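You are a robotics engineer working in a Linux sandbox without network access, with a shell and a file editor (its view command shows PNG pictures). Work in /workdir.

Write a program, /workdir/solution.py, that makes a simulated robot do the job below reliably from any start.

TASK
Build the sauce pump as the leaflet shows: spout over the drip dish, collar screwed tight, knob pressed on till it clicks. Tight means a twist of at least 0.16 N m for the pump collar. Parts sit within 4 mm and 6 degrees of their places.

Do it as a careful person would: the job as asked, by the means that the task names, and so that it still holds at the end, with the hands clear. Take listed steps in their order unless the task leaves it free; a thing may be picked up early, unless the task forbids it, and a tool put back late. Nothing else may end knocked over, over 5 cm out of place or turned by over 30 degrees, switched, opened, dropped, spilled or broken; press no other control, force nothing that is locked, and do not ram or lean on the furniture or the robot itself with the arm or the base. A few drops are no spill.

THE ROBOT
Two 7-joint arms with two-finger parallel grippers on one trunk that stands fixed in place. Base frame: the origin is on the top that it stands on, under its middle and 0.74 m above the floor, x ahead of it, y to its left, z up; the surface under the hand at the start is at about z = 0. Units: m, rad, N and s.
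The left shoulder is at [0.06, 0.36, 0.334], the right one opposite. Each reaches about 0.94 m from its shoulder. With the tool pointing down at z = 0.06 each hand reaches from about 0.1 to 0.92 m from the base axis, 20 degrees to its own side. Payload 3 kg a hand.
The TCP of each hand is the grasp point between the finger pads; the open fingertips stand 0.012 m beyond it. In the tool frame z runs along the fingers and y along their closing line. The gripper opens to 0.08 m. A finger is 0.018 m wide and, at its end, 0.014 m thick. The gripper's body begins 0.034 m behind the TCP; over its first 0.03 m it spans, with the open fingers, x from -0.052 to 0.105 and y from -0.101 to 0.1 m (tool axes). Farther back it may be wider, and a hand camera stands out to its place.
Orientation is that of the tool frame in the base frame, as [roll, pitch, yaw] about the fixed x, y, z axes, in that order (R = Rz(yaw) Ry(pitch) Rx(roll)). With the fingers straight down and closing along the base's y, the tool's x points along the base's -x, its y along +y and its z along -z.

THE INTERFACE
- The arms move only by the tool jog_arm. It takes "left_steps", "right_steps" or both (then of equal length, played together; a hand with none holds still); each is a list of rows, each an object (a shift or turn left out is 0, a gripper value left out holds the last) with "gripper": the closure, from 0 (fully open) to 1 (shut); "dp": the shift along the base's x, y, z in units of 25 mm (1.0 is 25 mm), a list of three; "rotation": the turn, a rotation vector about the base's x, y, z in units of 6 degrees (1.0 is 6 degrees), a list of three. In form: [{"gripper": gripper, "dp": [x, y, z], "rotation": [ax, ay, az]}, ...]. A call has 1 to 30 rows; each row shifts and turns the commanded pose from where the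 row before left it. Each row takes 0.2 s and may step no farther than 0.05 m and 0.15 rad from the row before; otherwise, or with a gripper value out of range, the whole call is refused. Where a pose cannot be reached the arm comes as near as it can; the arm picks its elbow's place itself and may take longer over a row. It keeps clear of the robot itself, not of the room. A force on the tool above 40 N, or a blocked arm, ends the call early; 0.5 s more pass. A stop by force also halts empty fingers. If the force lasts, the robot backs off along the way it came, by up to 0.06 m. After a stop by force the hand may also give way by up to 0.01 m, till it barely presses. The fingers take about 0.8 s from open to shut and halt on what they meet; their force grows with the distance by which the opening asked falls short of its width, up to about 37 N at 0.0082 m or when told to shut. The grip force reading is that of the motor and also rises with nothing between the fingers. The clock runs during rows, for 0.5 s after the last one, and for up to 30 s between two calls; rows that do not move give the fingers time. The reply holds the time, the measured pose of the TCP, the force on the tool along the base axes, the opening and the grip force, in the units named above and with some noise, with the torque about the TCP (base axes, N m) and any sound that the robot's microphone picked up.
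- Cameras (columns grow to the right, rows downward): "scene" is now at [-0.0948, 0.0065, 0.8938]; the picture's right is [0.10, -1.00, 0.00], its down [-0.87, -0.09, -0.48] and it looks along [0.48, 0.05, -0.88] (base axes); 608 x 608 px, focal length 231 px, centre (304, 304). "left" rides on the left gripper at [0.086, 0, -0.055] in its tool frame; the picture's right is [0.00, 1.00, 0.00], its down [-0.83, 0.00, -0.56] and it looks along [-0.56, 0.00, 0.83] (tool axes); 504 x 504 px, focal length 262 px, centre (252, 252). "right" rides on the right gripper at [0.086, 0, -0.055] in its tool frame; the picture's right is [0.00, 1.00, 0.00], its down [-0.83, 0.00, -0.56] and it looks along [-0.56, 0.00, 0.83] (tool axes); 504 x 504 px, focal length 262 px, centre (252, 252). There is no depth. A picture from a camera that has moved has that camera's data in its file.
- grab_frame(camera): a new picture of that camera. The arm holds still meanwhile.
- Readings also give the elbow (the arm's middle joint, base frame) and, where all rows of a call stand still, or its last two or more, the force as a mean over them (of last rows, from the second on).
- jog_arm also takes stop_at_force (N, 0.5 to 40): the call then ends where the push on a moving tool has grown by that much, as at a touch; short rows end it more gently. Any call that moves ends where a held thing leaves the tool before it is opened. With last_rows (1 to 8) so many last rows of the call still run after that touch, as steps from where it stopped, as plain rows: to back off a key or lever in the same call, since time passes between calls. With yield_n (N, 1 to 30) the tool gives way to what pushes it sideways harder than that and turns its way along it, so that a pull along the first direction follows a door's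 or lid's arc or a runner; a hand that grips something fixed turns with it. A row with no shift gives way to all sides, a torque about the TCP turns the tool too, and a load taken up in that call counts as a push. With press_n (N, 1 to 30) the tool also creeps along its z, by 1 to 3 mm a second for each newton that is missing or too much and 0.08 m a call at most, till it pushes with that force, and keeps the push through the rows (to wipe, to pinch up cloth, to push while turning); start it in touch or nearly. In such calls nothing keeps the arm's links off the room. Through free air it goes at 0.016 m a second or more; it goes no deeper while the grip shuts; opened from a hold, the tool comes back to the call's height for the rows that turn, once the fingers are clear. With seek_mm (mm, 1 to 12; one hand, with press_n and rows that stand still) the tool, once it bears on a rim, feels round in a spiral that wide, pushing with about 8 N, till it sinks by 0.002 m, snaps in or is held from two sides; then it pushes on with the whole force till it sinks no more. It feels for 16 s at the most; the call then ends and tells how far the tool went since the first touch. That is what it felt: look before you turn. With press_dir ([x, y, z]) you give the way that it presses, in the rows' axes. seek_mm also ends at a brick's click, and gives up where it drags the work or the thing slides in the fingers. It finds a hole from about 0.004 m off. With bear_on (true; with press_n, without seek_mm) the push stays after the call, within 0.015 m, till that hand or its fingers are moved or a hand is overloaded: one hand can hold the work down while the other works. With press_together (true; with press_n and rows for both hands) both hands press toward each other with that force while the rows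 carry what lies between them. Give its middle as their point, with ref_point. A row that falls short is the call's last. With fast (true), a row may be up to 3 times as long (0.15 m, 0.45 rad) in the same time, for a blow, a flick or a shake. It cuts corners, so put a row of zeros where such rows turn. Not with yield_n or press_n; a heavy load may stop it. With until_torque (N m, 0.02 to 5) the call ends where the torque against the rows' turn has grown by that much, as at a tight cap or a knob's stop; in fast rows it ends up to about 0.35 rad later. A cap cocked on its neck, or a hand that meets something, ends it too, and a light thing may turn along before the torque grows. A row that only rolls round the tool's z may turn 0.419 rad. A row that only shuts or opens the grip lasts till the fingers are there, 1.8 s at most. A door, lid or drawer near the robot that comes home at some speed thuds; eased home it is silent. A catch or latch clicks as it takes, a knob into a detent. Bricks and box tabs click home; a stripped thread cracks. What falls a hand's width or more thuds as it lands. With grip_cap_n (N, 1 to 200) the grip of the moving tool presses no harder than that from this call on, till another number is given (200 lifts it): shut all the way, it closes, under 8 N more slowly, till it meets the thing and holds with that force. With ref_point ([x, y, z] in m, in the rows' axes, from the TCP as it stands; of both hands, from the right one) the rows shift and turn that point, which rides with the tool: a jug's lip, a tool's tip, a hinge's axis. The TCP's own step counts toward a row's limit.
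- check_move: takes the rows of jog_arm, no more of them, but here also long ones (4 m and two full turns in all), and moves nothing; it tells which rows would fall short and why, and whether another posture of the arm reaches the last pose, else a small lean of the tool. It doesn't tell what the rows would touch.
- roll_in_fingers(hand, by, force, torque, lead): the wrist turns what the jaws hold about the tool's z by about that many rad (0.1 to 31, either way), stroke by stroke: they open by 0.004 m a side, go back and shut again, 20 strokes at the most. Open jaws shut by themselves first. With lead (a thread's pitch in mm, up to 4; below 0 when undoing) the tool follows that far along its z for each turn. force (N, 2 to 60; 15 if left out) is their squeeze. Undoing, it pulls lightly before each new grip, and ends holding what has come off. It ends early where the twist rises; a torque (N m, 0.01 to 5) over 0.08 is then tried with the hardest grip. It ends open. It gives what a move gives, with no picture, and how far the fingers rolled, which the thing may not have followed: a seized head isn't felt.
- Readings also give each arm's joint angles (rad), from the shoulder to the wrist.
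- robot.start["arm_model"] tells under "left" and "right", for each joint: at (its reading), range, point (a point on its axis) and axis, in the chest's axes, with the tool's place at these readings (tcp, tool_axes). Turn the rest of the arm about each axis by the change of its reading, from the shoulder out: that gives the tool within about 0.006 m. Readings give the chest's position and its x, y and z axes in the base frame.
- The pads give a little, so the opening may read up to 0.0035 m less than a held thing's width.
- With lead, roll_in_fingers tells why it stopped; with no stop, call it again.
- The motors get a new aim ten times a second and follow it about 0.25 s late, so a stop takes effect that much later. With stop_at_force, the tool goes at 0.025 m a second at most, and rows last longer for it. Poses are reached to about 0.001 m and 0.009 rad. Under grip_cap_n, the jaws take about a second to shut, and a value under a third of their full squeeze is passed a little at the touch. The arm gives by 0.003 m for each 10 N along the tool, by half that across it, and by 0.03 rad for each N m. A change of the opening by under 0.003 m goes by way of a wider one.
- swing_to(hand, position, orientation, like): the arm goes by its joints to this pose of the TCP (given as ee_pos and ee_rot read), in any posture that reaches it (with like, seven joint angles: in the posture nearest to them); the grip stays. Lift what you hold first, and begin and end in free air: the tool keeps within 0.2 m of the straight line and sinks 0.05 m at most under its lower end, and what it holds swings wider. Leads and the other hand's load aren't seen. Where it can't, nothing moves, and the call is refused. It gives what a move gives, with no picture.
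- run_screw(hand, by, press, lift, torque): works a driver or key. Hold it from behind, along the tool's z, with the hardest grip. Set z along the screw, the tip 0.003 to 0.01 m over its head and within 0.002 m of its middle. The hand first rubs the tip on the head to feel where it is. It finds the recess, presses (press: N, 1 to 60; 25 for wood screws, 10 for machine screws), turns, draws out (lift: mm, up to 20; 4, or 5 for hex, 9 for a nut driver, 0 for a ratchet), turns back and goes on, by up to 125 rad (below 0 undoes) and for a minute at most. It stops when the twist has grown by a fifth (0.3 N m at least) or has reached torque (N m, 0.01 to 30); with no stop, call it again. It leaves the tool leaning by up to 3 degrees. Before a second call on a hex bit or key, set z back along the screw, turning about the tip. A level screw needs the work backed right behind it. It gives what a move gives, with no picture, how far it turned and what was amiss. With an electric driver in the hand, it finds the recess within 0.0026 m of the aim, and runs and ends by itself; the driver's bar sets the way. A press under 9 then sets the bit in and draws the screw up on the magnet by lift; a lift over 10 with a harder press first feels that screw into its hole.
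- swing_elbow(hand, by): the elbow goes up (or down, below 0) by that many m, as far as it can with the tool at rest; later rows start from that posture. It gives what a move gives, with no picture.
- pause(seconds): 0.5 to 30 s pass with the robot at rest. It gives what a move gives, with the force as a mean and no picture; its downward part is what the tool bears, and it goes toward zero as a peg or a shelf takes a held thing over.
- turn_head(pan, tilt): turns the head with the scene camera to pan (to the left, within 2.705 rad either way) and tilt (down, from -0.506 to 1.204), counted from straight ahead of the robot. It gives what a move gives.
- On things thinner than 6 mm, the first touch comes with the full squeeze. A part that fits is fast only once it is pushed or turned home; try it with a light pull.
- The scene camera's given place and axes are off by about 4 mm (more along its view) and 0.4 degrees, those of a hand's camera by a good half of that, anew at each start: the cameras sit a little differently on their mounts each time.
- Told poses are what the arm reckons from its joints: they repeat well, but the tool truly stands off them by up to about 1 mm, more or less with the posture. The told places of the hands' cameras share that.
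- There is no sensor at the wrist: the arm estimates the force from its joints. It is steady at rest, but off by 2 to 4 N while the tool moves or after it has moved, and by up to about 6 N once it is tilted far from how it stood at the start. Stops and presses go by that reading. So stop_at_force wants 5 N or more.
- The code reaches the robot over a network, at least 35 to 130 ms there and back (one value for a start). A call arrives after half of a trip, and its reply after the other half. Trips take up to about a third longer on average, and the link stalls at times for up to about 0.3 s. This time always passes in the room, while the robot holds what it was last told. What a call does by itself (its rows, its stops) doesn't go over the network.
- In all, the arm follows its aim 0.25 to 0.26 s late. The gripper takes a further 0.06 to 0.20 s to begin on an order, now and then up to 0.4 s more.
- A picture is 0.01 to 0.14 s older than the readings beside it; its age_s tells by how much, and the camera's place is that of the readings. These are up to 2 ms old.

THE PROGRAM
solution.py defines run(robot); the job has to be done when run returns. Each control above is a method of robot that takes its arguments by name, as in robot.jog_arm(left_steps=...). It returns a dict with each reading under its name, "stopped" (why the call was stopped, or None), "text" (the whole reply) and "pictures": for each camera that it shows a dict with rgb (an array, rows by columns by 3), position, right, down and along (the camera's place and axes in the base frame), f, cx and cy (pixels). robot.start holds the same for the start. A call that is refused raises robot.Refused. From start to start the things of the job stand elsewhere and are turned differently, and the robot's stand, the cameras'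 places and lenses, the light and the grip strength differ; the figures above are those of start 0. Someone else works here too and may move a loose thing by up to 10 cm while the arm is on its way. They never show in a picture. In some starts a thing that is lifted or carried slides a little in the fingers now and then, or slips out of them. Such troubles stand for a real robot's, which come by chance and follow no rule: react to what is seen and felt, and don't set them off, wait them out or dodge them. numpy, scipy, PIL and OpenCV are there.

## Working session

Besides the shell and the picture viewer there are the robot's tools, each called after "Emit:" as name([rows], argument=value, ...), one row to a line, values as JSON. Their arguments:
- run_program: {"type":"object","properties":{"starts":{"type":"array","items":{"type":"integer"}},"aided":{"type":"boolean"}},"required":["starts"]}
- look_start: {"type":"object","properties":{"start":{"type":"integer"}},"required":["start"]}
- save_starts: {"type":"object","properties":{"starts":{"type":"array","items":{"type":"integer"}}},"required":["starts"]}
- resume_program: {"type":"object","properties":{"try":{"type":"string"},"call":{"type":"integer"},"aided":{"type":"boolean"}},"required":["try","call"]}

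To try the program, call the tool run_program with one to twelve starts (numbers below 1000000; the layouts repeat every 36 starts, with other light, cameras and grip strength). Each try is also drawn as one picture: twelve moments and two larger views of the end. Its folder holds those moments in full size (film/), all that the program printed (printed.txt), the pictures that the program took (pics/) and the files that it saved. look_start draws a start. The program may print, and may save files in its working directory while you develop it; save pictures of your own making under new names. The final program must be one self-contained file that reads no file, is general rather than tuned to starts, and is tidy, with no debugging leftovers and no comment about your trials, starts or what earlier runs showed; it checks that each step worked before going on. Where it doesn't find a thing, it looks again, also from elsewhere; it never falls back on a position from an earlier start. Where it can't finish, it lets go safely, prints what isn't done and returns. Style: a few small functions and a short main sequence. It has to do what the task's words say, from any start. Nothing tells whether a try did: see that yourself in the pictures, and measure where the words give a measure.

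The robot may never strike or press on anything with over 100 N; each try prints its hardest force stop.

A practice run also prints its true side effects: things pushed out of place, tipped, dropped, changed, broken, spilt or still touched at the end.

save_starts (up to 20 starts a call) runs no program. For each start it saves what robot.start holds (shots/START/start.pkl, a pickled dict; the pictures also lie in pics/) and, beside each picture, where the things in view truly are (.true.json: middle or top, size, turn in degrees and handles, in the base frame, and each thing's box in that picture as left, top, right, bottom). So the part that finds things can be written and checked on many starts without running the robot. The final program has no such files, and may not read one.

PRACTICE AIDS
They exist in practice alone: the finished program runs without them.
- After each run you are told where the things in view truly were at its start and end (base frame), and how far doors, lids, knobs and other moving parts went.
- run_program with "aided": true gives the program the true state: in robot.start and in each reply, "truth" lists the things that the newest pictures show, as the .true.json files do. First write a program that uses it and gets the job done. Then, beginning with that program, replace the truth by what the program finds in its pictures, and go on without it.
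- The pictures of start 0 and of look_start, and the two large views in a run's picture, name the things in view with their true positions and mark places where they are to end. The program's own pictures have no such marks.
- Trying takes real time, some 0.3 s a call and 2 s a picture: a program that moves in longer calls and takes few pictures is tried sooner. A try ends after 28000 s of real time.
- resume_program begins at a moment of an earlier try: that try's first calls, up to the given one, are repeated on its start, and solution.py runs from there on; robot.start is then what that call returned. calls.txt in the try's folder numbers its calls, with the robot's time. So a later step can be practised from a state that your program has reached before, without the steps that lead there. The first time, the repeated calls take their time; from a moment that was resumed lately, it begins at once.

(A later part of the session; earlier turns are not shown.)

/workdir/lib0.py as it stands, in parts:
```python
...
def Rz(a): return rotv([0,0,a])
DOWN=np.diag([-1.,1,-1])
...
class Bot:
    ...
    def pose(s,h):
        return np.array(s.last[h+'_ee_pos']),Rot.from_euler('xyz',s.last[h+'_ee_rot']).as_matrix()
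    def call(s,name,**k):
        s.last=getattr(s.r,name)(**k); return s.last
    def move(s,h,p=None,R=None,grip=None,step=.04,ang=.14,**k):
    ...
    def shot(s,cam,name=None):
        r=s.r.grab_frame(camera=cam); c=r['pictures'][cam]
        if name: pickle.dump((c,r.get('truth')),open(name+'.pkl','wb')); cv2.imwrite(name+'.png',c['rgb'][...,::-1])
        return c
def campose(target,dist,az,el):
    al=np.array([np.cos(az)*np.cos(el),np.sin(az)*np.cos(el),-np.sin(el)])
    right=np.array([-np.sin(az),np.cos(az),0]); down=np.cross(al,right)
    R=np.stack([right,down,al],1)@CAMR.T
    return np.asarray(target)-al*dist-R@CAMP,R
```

View /workdir/v/a.png

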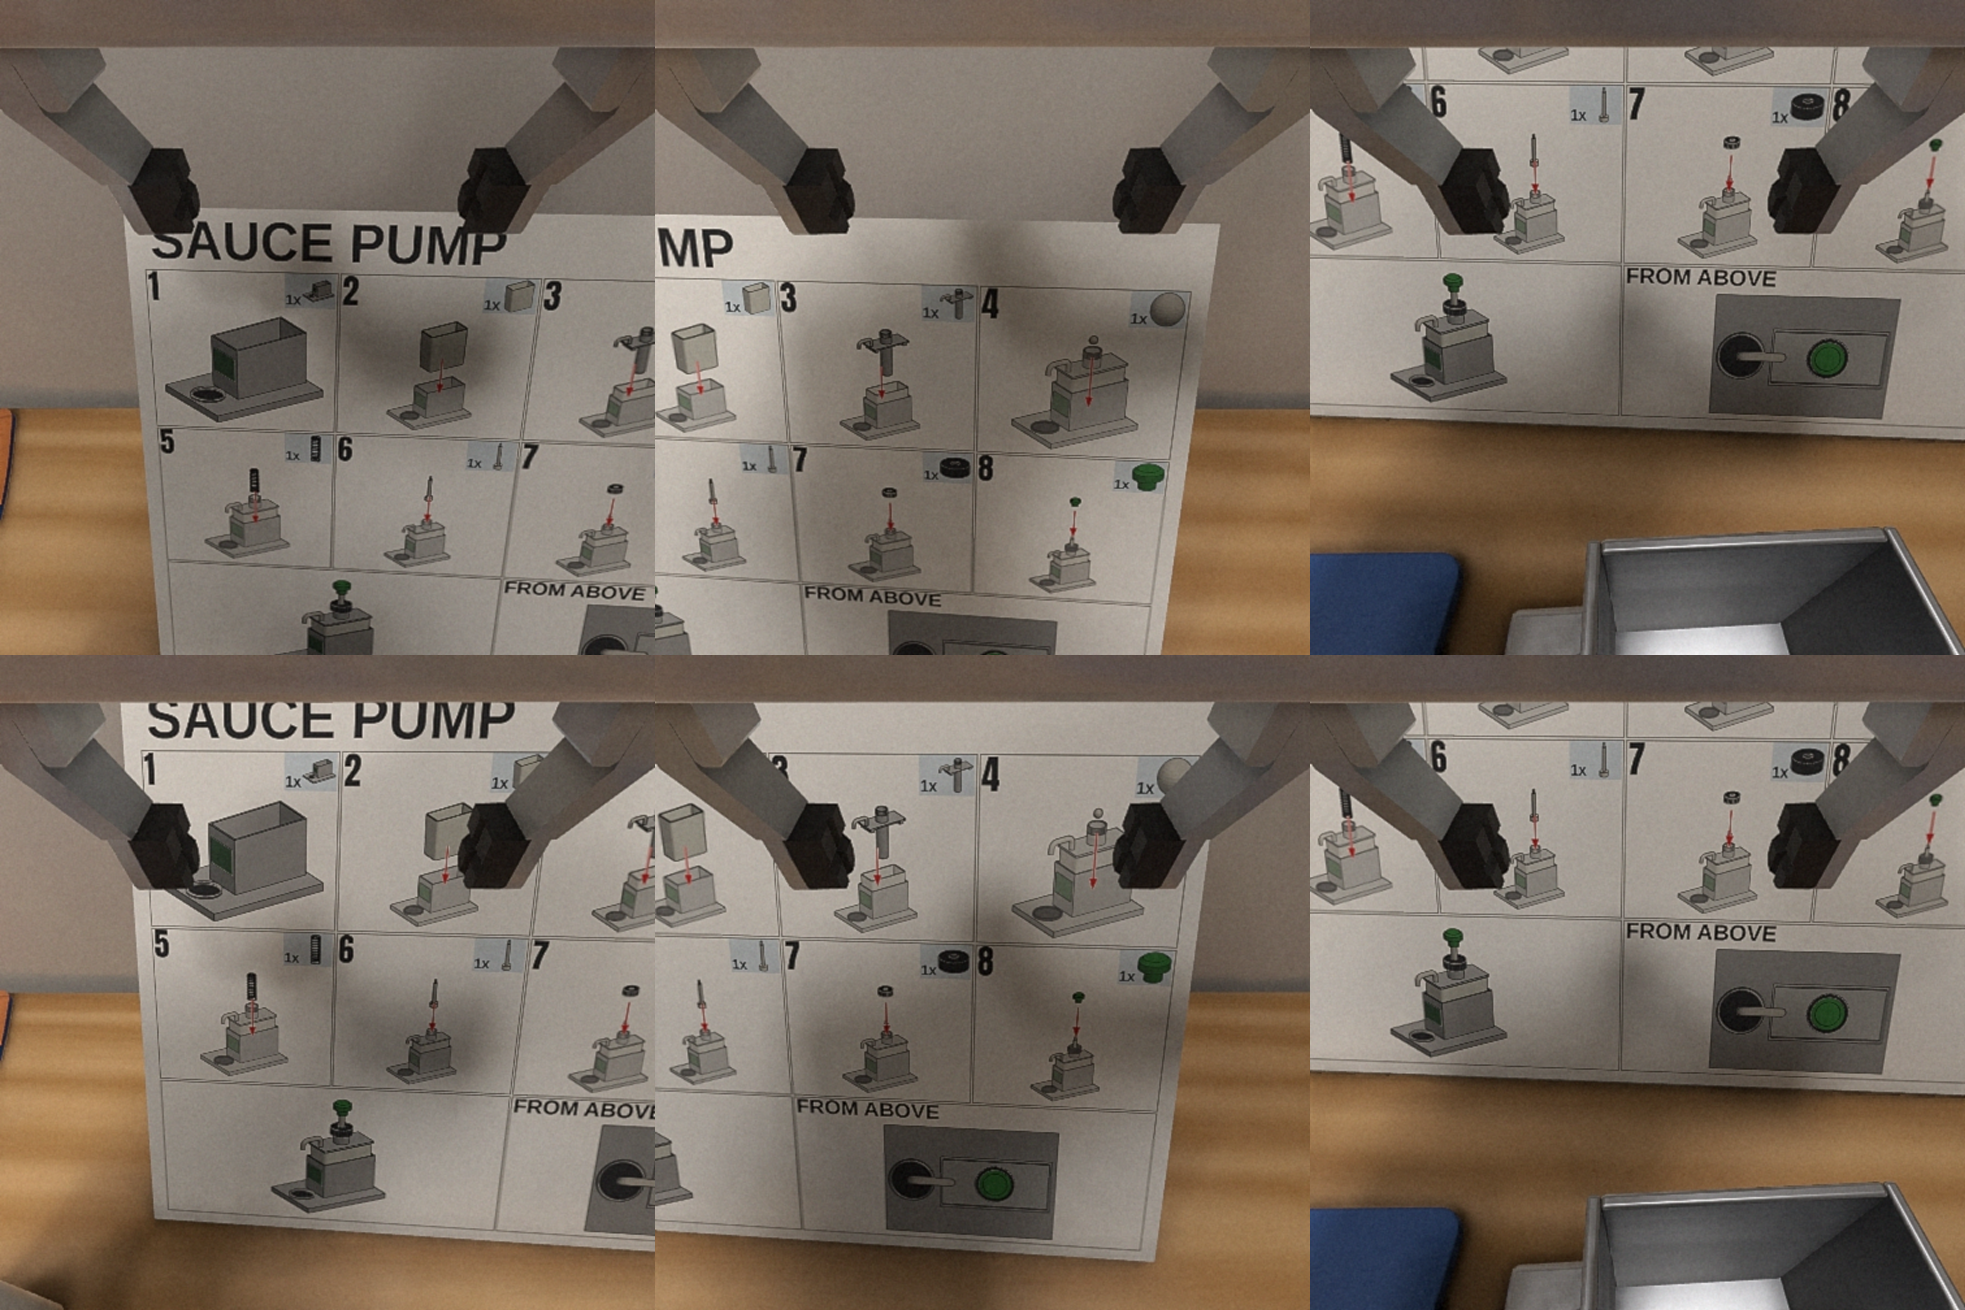

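View /workdir/v/b.png

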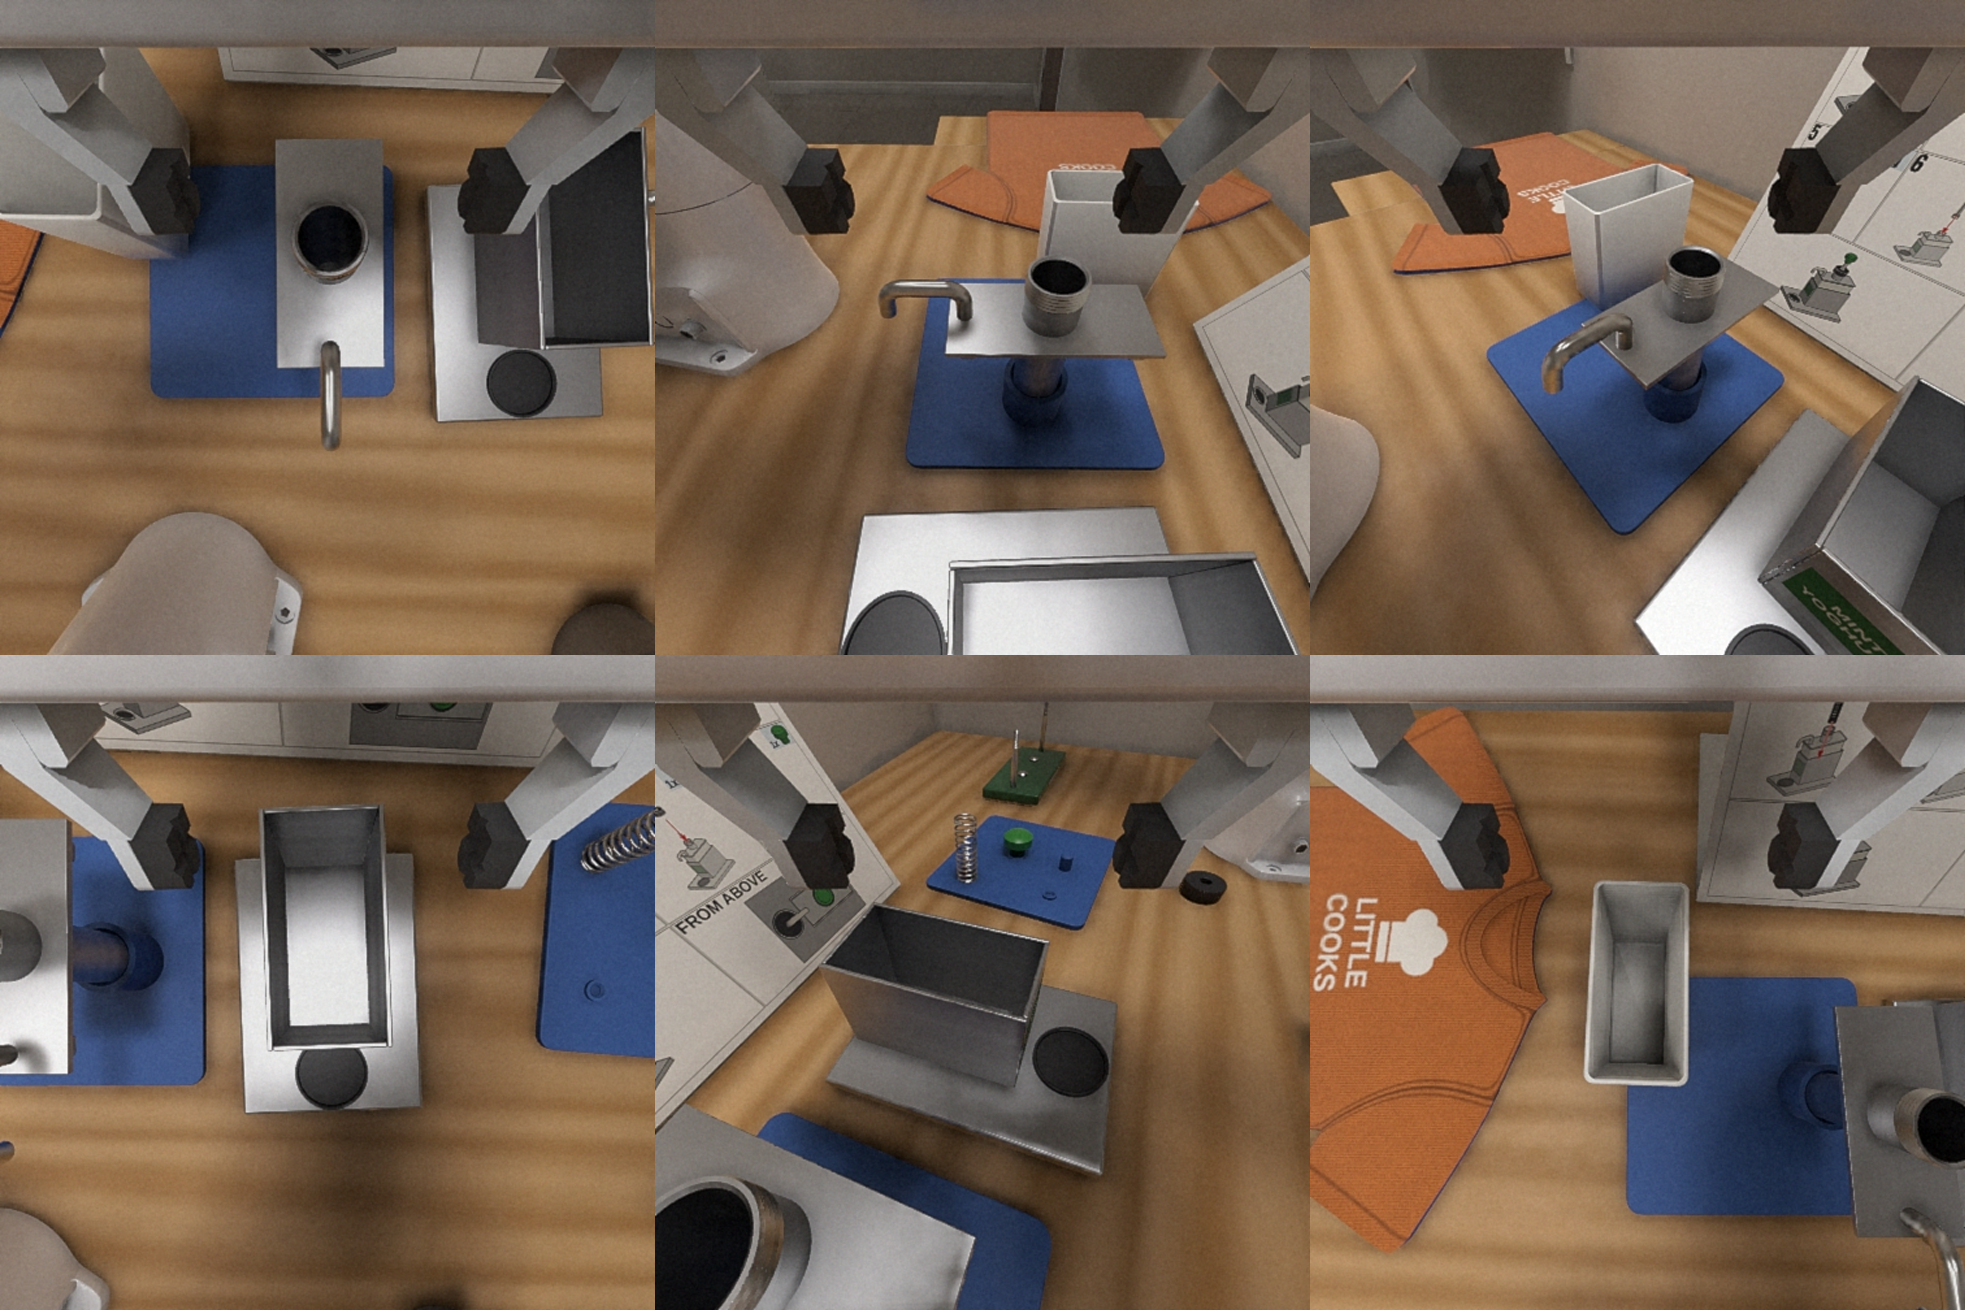

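View /workdir/v/c.png

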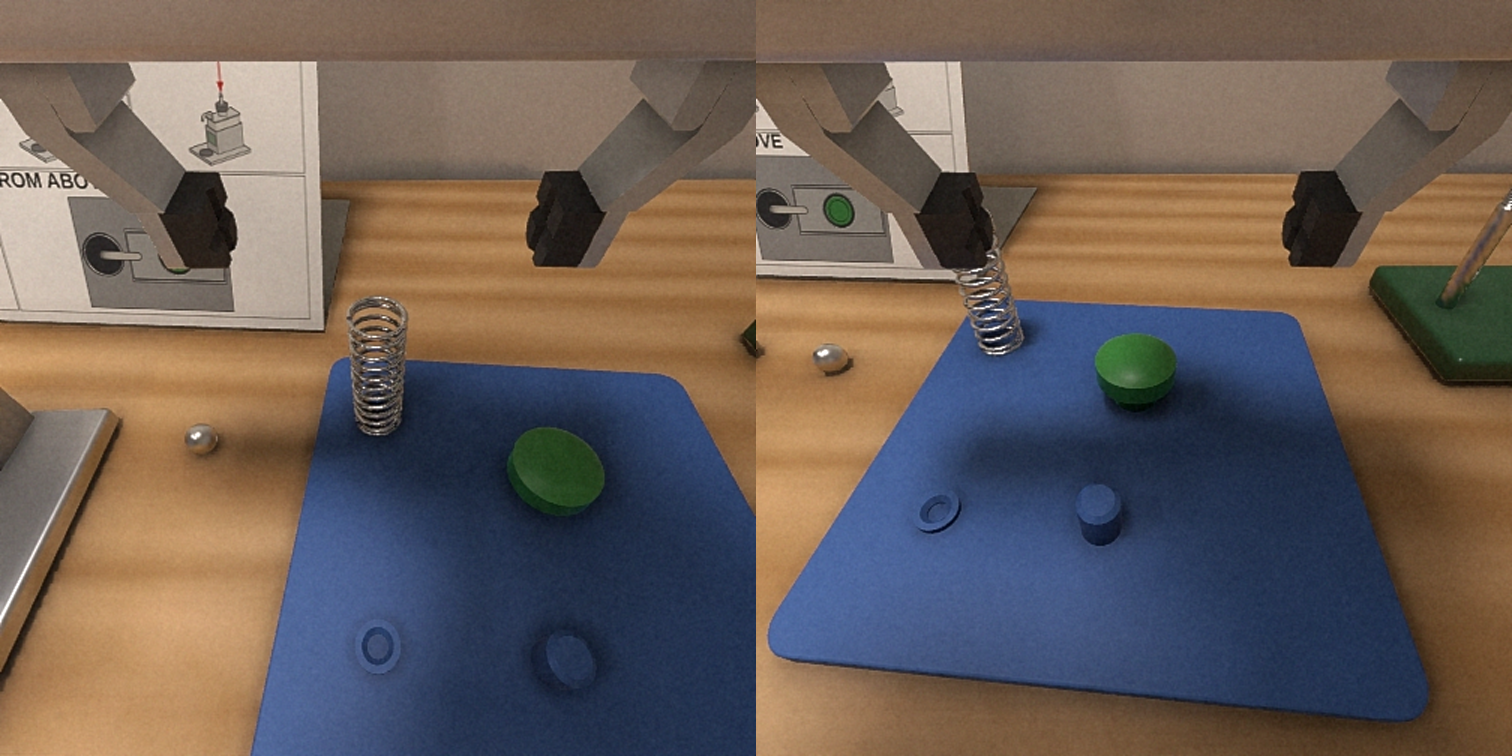

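```bash
cd /workdir; cat > e2.py <<'E'
def run(robot):
    b=Bot(robot)
    t0=time.time()
    b.move('left',[.35,.4,.38]); b.move('right',[.35,-.25,.35])
    def chk(h,p,R):
        p0,R0=b.pose(h); w=Rot.from_matrix(R@R0.T).as_rotvec()
        r=robot.check_move(**{h+'_steps':[dict(dp=list((np.array(p)-p0)/.025),rotation=list(w/np.radians(6)))]})
        return r
    r=chk('right',[.053,-.22,.02],DOWN); print({k:v for k,v in r.items()})
    for p in ([.047,-.079,.02],[.137,-.205,.015],[.21,-.325,.08],[.229,-.434,.02]):
        for yaw in (0,90):
            print(p,yaw,chk('right',p,Rz(np.radians(yaw))@DOWN)['text'])
    print(time.time()-t0)
    h='right'
    def tour(h,L,tag):
      for i,(t,az,el,d) in enumerate(L):
        p,R=campose(t,d,np.radians(az),np.radians(el))
        q,_=b.pose(h); b.move(h,[q[0],q[1],.28])
        b.move(h,[p[0],p[1],.28],R)
        r=b.move(h,p,R); print(np.round(p,3),b.pose(h)[0],r[h+'_joint angles'],round(time.time()-t0))
        b.shot(h,f'{tag}{i}')
    tour('right',[([.496,-.22,.015],0,50,.16),([.496,-.22,.015],-30,85,.15),([.496,-.22,.015],60,45,.17),([.395,-.088,.02],0,85,.22),([.36,-.09,.05],80,45,.21),([.324,-.094,.06],20,45,.2),([.324,.063,.08],30,80,.22),([.324,.063,.08],100,55,.24)],'R')
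    q,_=b.pose(h); b.move(h,[q[0],q[1],.3]); b.move(h,[.35,-.4,.35],DOWN)
    tour('left',[([.269,.247,.03],0,90,.2),([.269,.247,.03],-90,50,.21),([.269,.247,.03],60,60,.21),([.269,.247,.03],-150,56,.21),([.44,.37,.09],0,50,.24),([.44,.37,.09],-80,60,.22)],'L')
    q,_=b.pose('left'); b.move('left',[q[0],q[1],.35])
    r=b.call('swing_to',hand='left',position=[.35,.3,.35],orientation=[np.pi,0,np.pi/2],like=[0,-.5,0,2.4,0,1.2,1.5]); print(r['text'])
E
cat lib0.py e2.py > solution.py
```

```text
(no output)
```

Emit:
run_program(starts=[2])

```text
start 2: the program ran to its end; ended at 87 s after 71 calls; force stops 1, the hardest at 40 N; side effects: none; picture: runs/005_start2/film.png
truly, at the start (base frame, m): pump stand middle [0.324, 0.063, 0.05], turned -83.0 degrees; sauce jar middle [0.44, 0.37, 0.066], turned -75.0 degrees; pump body middle [0.269, 0.247, 0.033], turned 94.0 degrees; pump spring middle [0.172, -0.22, 0.038], turned 169.0 degrees; pump plunger middle [0.324, -0.094, 0.06], turned 18.0 degrees; pump collar middle [0.395, -0.088, 0.017], turned -151.0 degrees; pump knob middle [0.496, -0.22, 0.015], turned 60.0 degrees; pump leaflet middle [0.603, 0.04, 0.133], turned -94.0 degrees; pump jar board middle [0.347, 0.288, 0.024], turned -92.0 degrees; press base middle [0.432, -0.49, 0.051], turned -90.0 degrees; pump parts board middle [0.332, -0.17, 0.014], turned -90.0 degrees
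truly, at the end (base frame, m): pump stand middle [0.324, 0.063, 0.05], turned -83.0 degrees; sauce jar middle [0.44, 0.37, 0.066], turned -75.0 degrees; pump body middle [0.269, 0.247, 0.033], turned 94.0 degrees; pump spring middle [0.172, -0.22, 0.038], turned 169.0 degrees; pump plunger middle [0.324, -0.094, 0.06], turned 18.0 degrees; pump collar middle [0.395, -0.088, 0.017], turned -151.0 degrees; pump knob middle [0.496, -0.22, 0.015], turned 60.0 degrees; pump jar board middle [0.347, 0.288, 0.024], turned -92.0 degrees; press base middle [0.432, -0.49, 0.051], turned -90.0 degrees; pump parts board middle [0.332, -0.17, 0.014], turned -90.0 degrees; pump leaflet middle [0.606, 0.042, 0.133], turned -94.0 degrees
0.238 m and 0.942 rad; no clear posture reaches the last pose from here; it does with the tool turned by [0.0, 0.262, 0.0] rad about the base axes)
8.252865314483643
[ 0.484 -0.22   0.092] [ 0.484  -0.2193  0.092 ] [0.117, 0.195, 0.164, 2.63, -0.283, 0.22, 0.548] 13
STOP stopped in row 5 (right hand): the force on the tool passed its limit at 40 N (the readings are from after the stop); the commanded pose is now the measured one
[ 0.527 -0.238  0.075] [ 0.527  -0.2382  0.1747] [0.023, 0.258, 0.129, 2.138, 0.304, 1.182, 0.496] 20
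[ 0.483 -0.242  0.097] [ 0.4828 -0.2428  0.0971] [0.19, 0.162, 0.12, 2.655, 0.532, 0.211, -1.248] 27
[ 0.424 -0.088  0.149] [ 0.4248 -0.0875  0.1494] [0.216, 0.265, 0.337, 2.224, 0.195, 1.112, 0.435] 35
[ 0.351 -0.143  0.161] [ 0.3504 -0.1438  0.1604] [0.506, -0.244, 0.162, 2.906, 0.478, 0.377, -1.161] 41
[ 0.28  -0.11   0.164] [ 0.2798 -0.1093  0.1638] [0.267, -0.454, 0.826, 3.004, 0.592, 0.37, 0.168] 47
[0.339 0.072 0.211] [0.3394 0.0717 0.2113] [0.15, 0.386, 0.846, 2.004, -0.093, 1.26, 0.539] 52
[0.333 0.013 0.223] [0.3329 0.0134 0.2222] [0.105, -0.136, 0.836, 2.491, 0.176, 0.745, -0.939] 58
[0.309 0.247 0.136] [0.3102 0.2471 0.1363] [0.213, -0.084, 0.11, 2.733, 0.216, 1.073, 0.157] 68
[0.269 0.291 0.145] [0.2714 0.2907 0.2581] [1.185, -1.723, -0.976, 3.032, -0.942, 1.7, -0.469] 75
[0.257 0.227 0.151] [0.2583 0.2266 0.2111] [-0.461, -1.717, 1.166, 3.032, 1.227, 1.82, 0.696] 85
[0.296 0.263 0.149] [0.2798 0.2469 0.279 ] [-0.661, -1.684, 0.929, 2.913, 1.0, 1.833, 2.073] 91
[0.377 0.37  0.228] [0.3769 0.37   0.2282] [-0.627, -0.78, 0.719, 2.953, 0.688, 0.836, -0.518] 99
[0.435 0.398 0.22 ] [0.4344 0.3975 0.2199] [-0.555, -0.382, 0.51, 2.752, 0.169, 0.74, -1.597] 105
t: 87.5
left_ee_pos: [0.3508, 0.3005, 0.35]
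left_ee_rot: [-3.14, 0.0, 1.569]
left_ft_force: [-1.1, -0.9, 0.4]
left_ft_torque: [0.06, 0.03, -0.03]
left_grip_width: 0.08
left_grasp_force: 0.0
left_joint angles: [1.398, -1.395, -0.833, 2.662, -0.826, 1.723, -0.527]
left_elbow: [0.0681, 0.6671, 0.444]
right_ee_pos: [0.3512, -0.4006, 0.3498]
right_ee_rot: [-3.14, -0.002, 3.138]
right_ft_force: [-0.3, 1.5, 0.8]
right_ft_torque: [0.05, -0.02, 0.13]
right_grip_width: 0.08
right_grasp_force: 0.0
right_joint angles: [-0.489, -0.892, 0.3, 2.749, 0.241, 1.272, -0.365]
right_elbow: [-0.102, -0.2458, 0.5942]
chest position: [0.0002, -0.0, 0.3339]
chest axes: [[1.0, -0.0002, 0.0], [0.0002, 1.0, 0.0], [0.0, 0.0, 1.0]]
head pan, tilt: [0.183, 1.082]
stops so far: 1, the hardest at 40 N
```

```bash
cd /workdir/runs/005_start2; head -c 3000 printed.txt; python3 -c "
import cv2,numpy as np
def crop(n,s=2.4,w=130):
    return cv2.resize(cv2.imread(f'{n}.png')[::-1,::-1][252-w:252+w,252-w:252+w],None,fx=s,fy=s,interpolation=cv2.INTER_CUBIC)
I=[crop(i) for i in 'R0 R2 R4 R5 L0 L2'.split()]
cv2.imwrite('/workdir/v/b.png',np.vstack([np.hstack(I[:3]),np.hstack(I[3:])]))
"
```

```text
{'stopped': None, 'text': 'right hand would fall short: row 1 (row 1: joint 2, 4 at its end (1 is at the shoulder); short by 0.295 m and 0.0 rad; no clear posture reaches the last pose from here)', 'right hand would fall short': 'row 1 (row 1: joint 2, 4 at its end (1 is at the shoulder); short by 0.295 m and 0.0 rad; no clear posture reaches the last pose from here)', 'pictures': {}}
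[0.047, -0.079, 0.02] 0 right hand would fall short: row 1 (row 1: joint 2, 4 at its end (1 is at the shoulder); short by 0.264 m and 0.0 rad; no clear posture reaches the last pose from here)
[0.047, -0.079, 0.02] 90 right hand would fall short: row 1 (row 1: joint 2, 4 at its end (1 is at the shoulder); short by 0.262 m and 0.855 rad; another posture of the arm reaches the last pose)
[0.137, -0.205, 0.015] 0 right hand would fall short: row 1 (row 1: joint 2, 4 at its end (1 is at the shoulder); short by 0.233 m and 0.0 rad; no clear posture reaches the last pose from here; it does with the tool turned by [-0.524, 0.0, 0.0] rad about the base axes)
[0.137, -0.205, 0.015] 90 right hand would fall short: row 1 (row 1: joint 2, 4 at its end (1 is at the shoulder); short by 0.231 m and 0.908 rad; no clear posture reaches the last pose from here; it does with the tool turned by [-0.524, 0.0, 0.0] rad about the base axes)
[0.21, -0.325, 0.08] 0 right hand would fall short: row 1 (row 1: joint 4 at its end (1 is at the shoulder); short by 0.166 m and 0.0 rad; no clear posture reaches the last pose from here; it does with the tool turned by [0.0, 0.524, 0.0] rad about the base axes)
[0.21, -0.325, 0.08] 90 right hand would fall short: row 1 (row 1: the arm would meet the robot's body; short by 0.166 m and 0.838 rad; no clear posture reaches the last pose from here)
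[0.229, -0.434, 0.02] 0 right hand would fall short: row 1 (row 1: the arm would meet the robot's body; short by 0.236 m and 0.0 rad; no clear posture reaches the last pose from here; it does with the tool turned by [0.0, 0.262, 0.0] rad about the base axes)
[0.229, -0.434, 0.02] 90 right hand would fall short: row 1 (row 1: the arm would meet the robot's body; short by 0.238 m and 0.942 rad; no clear posture reaches the last pose from here; it does with the tool turned by [0.0, 0.262, 0.0] rad about the base axes)
8.252865314483643
[ 0.484 -0.22   0.092] [ 0.484  -0.2193  0.092 ] [0.117, 0.195, 0.164, 2.63, -0.283, 0.22, 0.548] 13
STOP stopped in row 5 (right hand): the force on the tool passed its limit at 40 N (the readings are from after the stop); the commanded pose is now the measured one
[ 0.527 -0.238  0.075] [ 0.527  -0.2382  0.1747] [0.023, 0.258, 0.129, 2.138, 0.304, 1.182, 0.496] 20
[ 0.483 -0.242  0.097] [ 0.4828 -0.2428  0.0971] [0.19, 0.162, 0.12, 2.655, 0.532, 0.211, -1.248] 27
[ 0.424 -0.088  0.149] [ 0.4248 -0.0875  0.1494] [0.216, 0.265, 0.337, 2.224, 0.195, 1.112, 0.435] 35
[ 0.351 -0.143  0.161] [ 0.3504 -0.1438  0.1604] [0.506, -0.244, 0.162, 2.906, 0.478, 0.377, -1.161] 41
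[ 0.28  -0.11  
```

View /workdir/v/b.png

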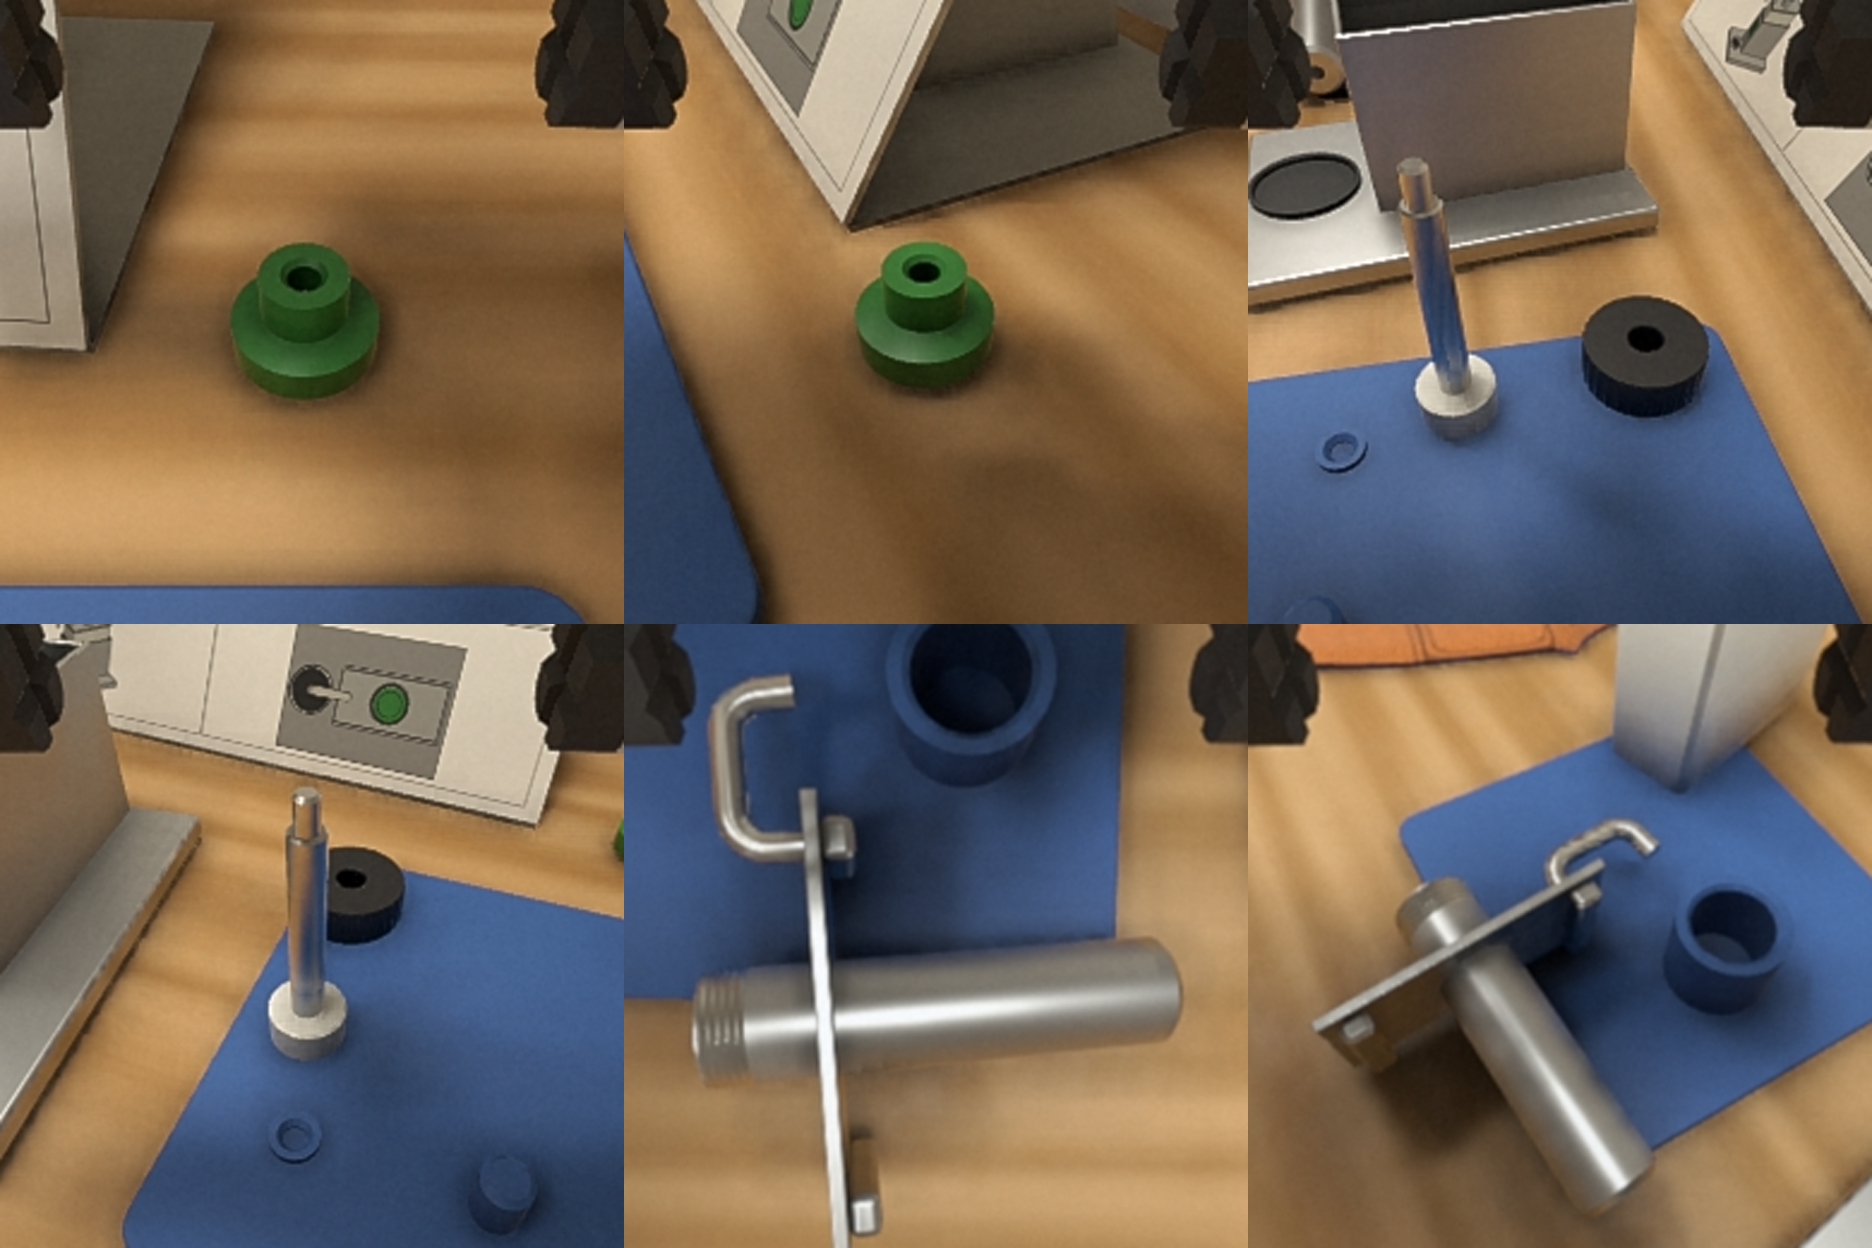

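```bash
cd /workdir; mkdir -p src; cat > src/geo.py <<'E'
import numpy as np
import cv2
from scipy.spatial.transform import Rotation

X, Y, Z = np.eye(3)
HANDS = ("left", "right")


# ---------------------------------------------------------------- poses

def unit(v):
    return v / (np.linalg.norm(v, axis=-1, keepdims=True) + 1e-12)


def pose(at=(0, 0, 0), turn=(0, 0, 0)):
    """4x4 pose from a position and a rotation vector or matrix."""
    T = np.eye(4)
    T[:3, :3] = turn if np.ndim(turn) == 2 else Rotation.from_rotvec(turn).as_matrix()
    T[:3, 3] = at
    return T


def spin(axis, degrees):
    return pose(turn=axis * np.radians(degrees))


def carry(T, points):
    """Points moved by one pose, or by each of a stack of poses."""
    return points @ np.swapaxes(T[..., :3, :3], -1, -2) + T[..., None, :3, 3]


def gap(A, B):
    """Shift and rotation vector, in base axes, that lead from pose A to pose B."""
    turn = B[..., :3, :3] @ np.swapaxes(A[..., :3, :3], -1, -2)
    return np.concatenate([B[..., :3, 3] - A[..., :3, 3], Rotation.from_matrix(turn).as_rotvec()], -1)


def nudged(T, step):
    """Pose T after a shift and a turn about its own origin, in base axes."""
    return pose(T[:3, 3] + step[:3], Rotation.from_rotvec(step[3:]).as_matrix() @ T[:3, :3])


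inv = np.linalg.inv
norm = np.linalg.norm
DOWN = spin(Y, 180)
E
cat > src/kin0.py <<'E'
class Chain:
    def __init__(self, model, chest):
        self.zero = np.array(model["at"])
        self.low, self.high = np.array(model["range"]).T
        self.axes = unit(np.array(model["axis"]))
        self.points = np.array(model["point"]) + chest
        self.tool = pose(np.array(model["tcp"]) + chest, Rotation.from_matrix(np.array(model["tool_axes"]).T).as_matrix())
    def links(self, q):
        T, out = np.eye(4), []
        for axis, point, angle in zip(self.axes, self.points, (q - self.zero).T):
            step = np.tile(np.eye(4), (len(q), 1, 1))
            step[:, :3, :3] = Rotation.from_rotvec(angle[:, None] * axis).as_matrix()
            step[:, :3, 3] = point - step[:, :3, :3] @ point
            T = T @ step
            out.append(T)
        return np.stack(out, 1)
    def fk(self,q): return self.links(np.atleast_2d(q))[:,-1]@self.tool
    def solve(self, goals, q, rest=None, rounds=40):
        q=np.array(q,float)
        for i in range(rounds):
            L = self.links(q)
            tool = L[:, -1] @ self.tool
            axes = np.einsum("njab,jb->nja", L[..., :3, :3], self.axes)
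            points = np.einsum("njab,jb->nja", L[..., :3, :3], self.points) + L[..., :3, 3]
            J = np.concatenate([np.cross(axes, tool[:, None, :3, 3] - points), .3*axes], -1)
            miss = gap(tool, goals)*[1,1,1,.3,.3,.3]
            back = J @ inv(J.transpose(0, 2, 1) @ J + 2e-4 * np.eye(6))
            pull = 0*q if rest is None or i>rounds-6 else .2*(rest-q)
            step = pull+np.einsum("nja,na->nj", back, miss-np.einsum('nja,nj->na',J,pull))
            step /= np.maximum(1, np.abs(step).max(1, keepdims=True) / .5)
            q = np.clip(q + step, self.low + .04, self.high - .04)
        return q, norm(miss, axis=1)
CAM=pose([.086,0,-.055],Rotation.from_matrix(np.array([[0,1,0],[-.828,0,-.5607],[-.5607,0,.828]]).T).as_matrix())
def viewpose(eye,az,lean):
    R=spin(Z,az)@spin(Y,lean)@DOWN
    return pose(np.array(eye)-R[:3,:3]@CAM[:3,3],R[:3,:3])
REST=np.array([0,-.3,0,2.2,0,1.2,0])
E
cat > t1.py <<'E'
exec(open('src/geo.py').read()); exec(open('src/kin0.py').read())
import pickle
np.set_printoptions(precision=3,suppress=True,linewidth=150)
s=pickle.load(open('shots/0/start.pkl','rb'))
ch={h:Chain(s['arm_model'][h],np.array(s['chest position'])) for h in HANDS}
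print(ch['right'].fk(np.array([0.19, 0.162, 0.12, 2.655, 0.532, 0.211, -1.248]))[0,:3,3],[ 0.4828,-0.2428,0.0971])
print(ch['left'].fk(np.array([1.398, -1.395, -0.833, 2.662, -0.826, 1.723, -0.527]))[0,:3,3],[0.3508, 0.3005, 0.35])
for h,sg in (('right',-1),('left',1)):
  for eye,az,lean in [([.25,.15*sg,.36],0,30),([.33,.42*sg,.34],-80*sg,10),([.33,-.08*sg,.34],80*sg,10),([.42,.2*sg,.36],120*sg,10),([.42,.25*sg,.36],-140*sg,10),([.42,.25*sg,.36],-120*sg,10)]:
    T=viewpose(eye,az,lean)
    q,e=ch[h].solve(T[None],REST[None],REST)
    print(h,az,T[:3,3],q[0],e)
E
python3 t1.py
```

```text
[ 0.483 -0.243  0.098] [0.4828, -0.2428, 0.0971]
[0.351 0.301 0.35 ] [0.3508, 0.3005, 0.35]
right 0 [ 0.297 -0.15   0.269] [ 0.279 -0.367  0.276  2.58   0.352  1.4    0.368] [0.]
right 80 [ 0.343 -0.346  0.271] [ 0.293 -0.783 -0.159  2.907 -0.311  1.094 -1.058] [0.]
right -80 [0.343 0.006 0.271] [ 0.167 -0.288  0.709  2.506  0.456  0.796  1.949] [0.]
right -120 [ 0.382 -0.265  0.291] [-0.251 -0.781  0.492  2.831  0.579  0.996  1.912] [0.]
right 140 [ 0.362 -0.202  0.291] [ 0.677 -0.646 -0.128  2.798 -0.3    0.955 -1.7  ] [0.]
right 120 [ 0.382 -0.185  0.291] [ 0.563 -0.508  0.004  2.691 -0.209  0.977 -1.409] [0.]
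left 0 [0.297 0.15  0.269] [ 0.279 -0.366  0.277  2.58   0.352  1.4    0.368] [0.]
left -80 [0.343 0.346 0.271] [ 0.294 -0.782 -0.158  2.907 -0.31   1.093 -1.057] [0.]
left 80 [ 0.343 -0.006  0.271] [ 0.167 -0.287  0.708  2.505  0.455  0.795  1.95 ] [0.]
left 120 [0.382 0.265 0.291] [-0.251 -0.781  0.492  2.831  0.579  0.996  1.913] [0.]
left -140 [0.362 0.202 0.291] [ 0.678 -0.646 -0.128  2.798 -0.3    0.955 -1.7  ] [0.]
left -120 [0.382 0.185 0.291] [ 0.563 -0.508  0.005  2.691 -0.208  0.977 -1.409] [0.]
```

```bash
cd /workdir; cat > e3.py <<'E'
import pickle,time
def run(robot):
    s=robot.start; t0=time.time()
    ch={h:Chain(s['arm_model'][h],np.array(s['chest position'])) for h in HANDS}
    def swing(h,T,q):
        r=robot.swing_to(hand=h,position=list(T[:3,3]),orientation=list(Rotation.from_matrix(T[:3,:3]).as_euler('xyz')),like=list(q))
        print(h,np.round(q,2),np.round(np.array(r[h+'_joint angles'])-q,2),r['t'],round(time.time()-t0,1),r['stopped'])
        return r
    PARK=np.array([-.7,-.5,0,2.1,0,1.5,0])
    for h in HANDS:
        T=pose(np.array(s[h+'_ee_pos'])*[0,1,0]+[.42,0,.42])@DOWN
        q,_=ch[h].solve(T[None],np.array(s[h+'_joint angles'])[None]); swing(h,T,q[0])
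    swing('right',ch['right'].fk(PARK)[0],PARK)
    out=[('scene',robot.start['pictures']['scene'],None)]
    for h,sg in (('left',1),('right',-1)):
        for eye,az,lean in [([.42,.25*sg,.36],120*sg,15),([.33,-.08*sg,.34],80*sg,10),([.25,.18*sg,.36],0,30),([.33,.44*sg,.34],-80*sg,15)]:
            T=viewpose(eye,az,lean)
            q,e=ch[h].solve(T[None],REST[None],REST)
            swing(h,T,q[0])
            r=robot.grab_frame(camera=h)
            out.append((h,r['pictures'][h],{k:v for k,v in r.items() if k.startswith(h) or k=='truth'}))
        swing(h,ch[h].fk(PARK)[0],PARK)
    out.append(('scene',robot.grab_frame(camera='scene')['pictures']['scene'],None))
    pickle.dump(out,open('survey.pkl','wb'))
E
cat src/geo.py src/kin0.py e3.py > solution.py
```

```text
(no output)
```

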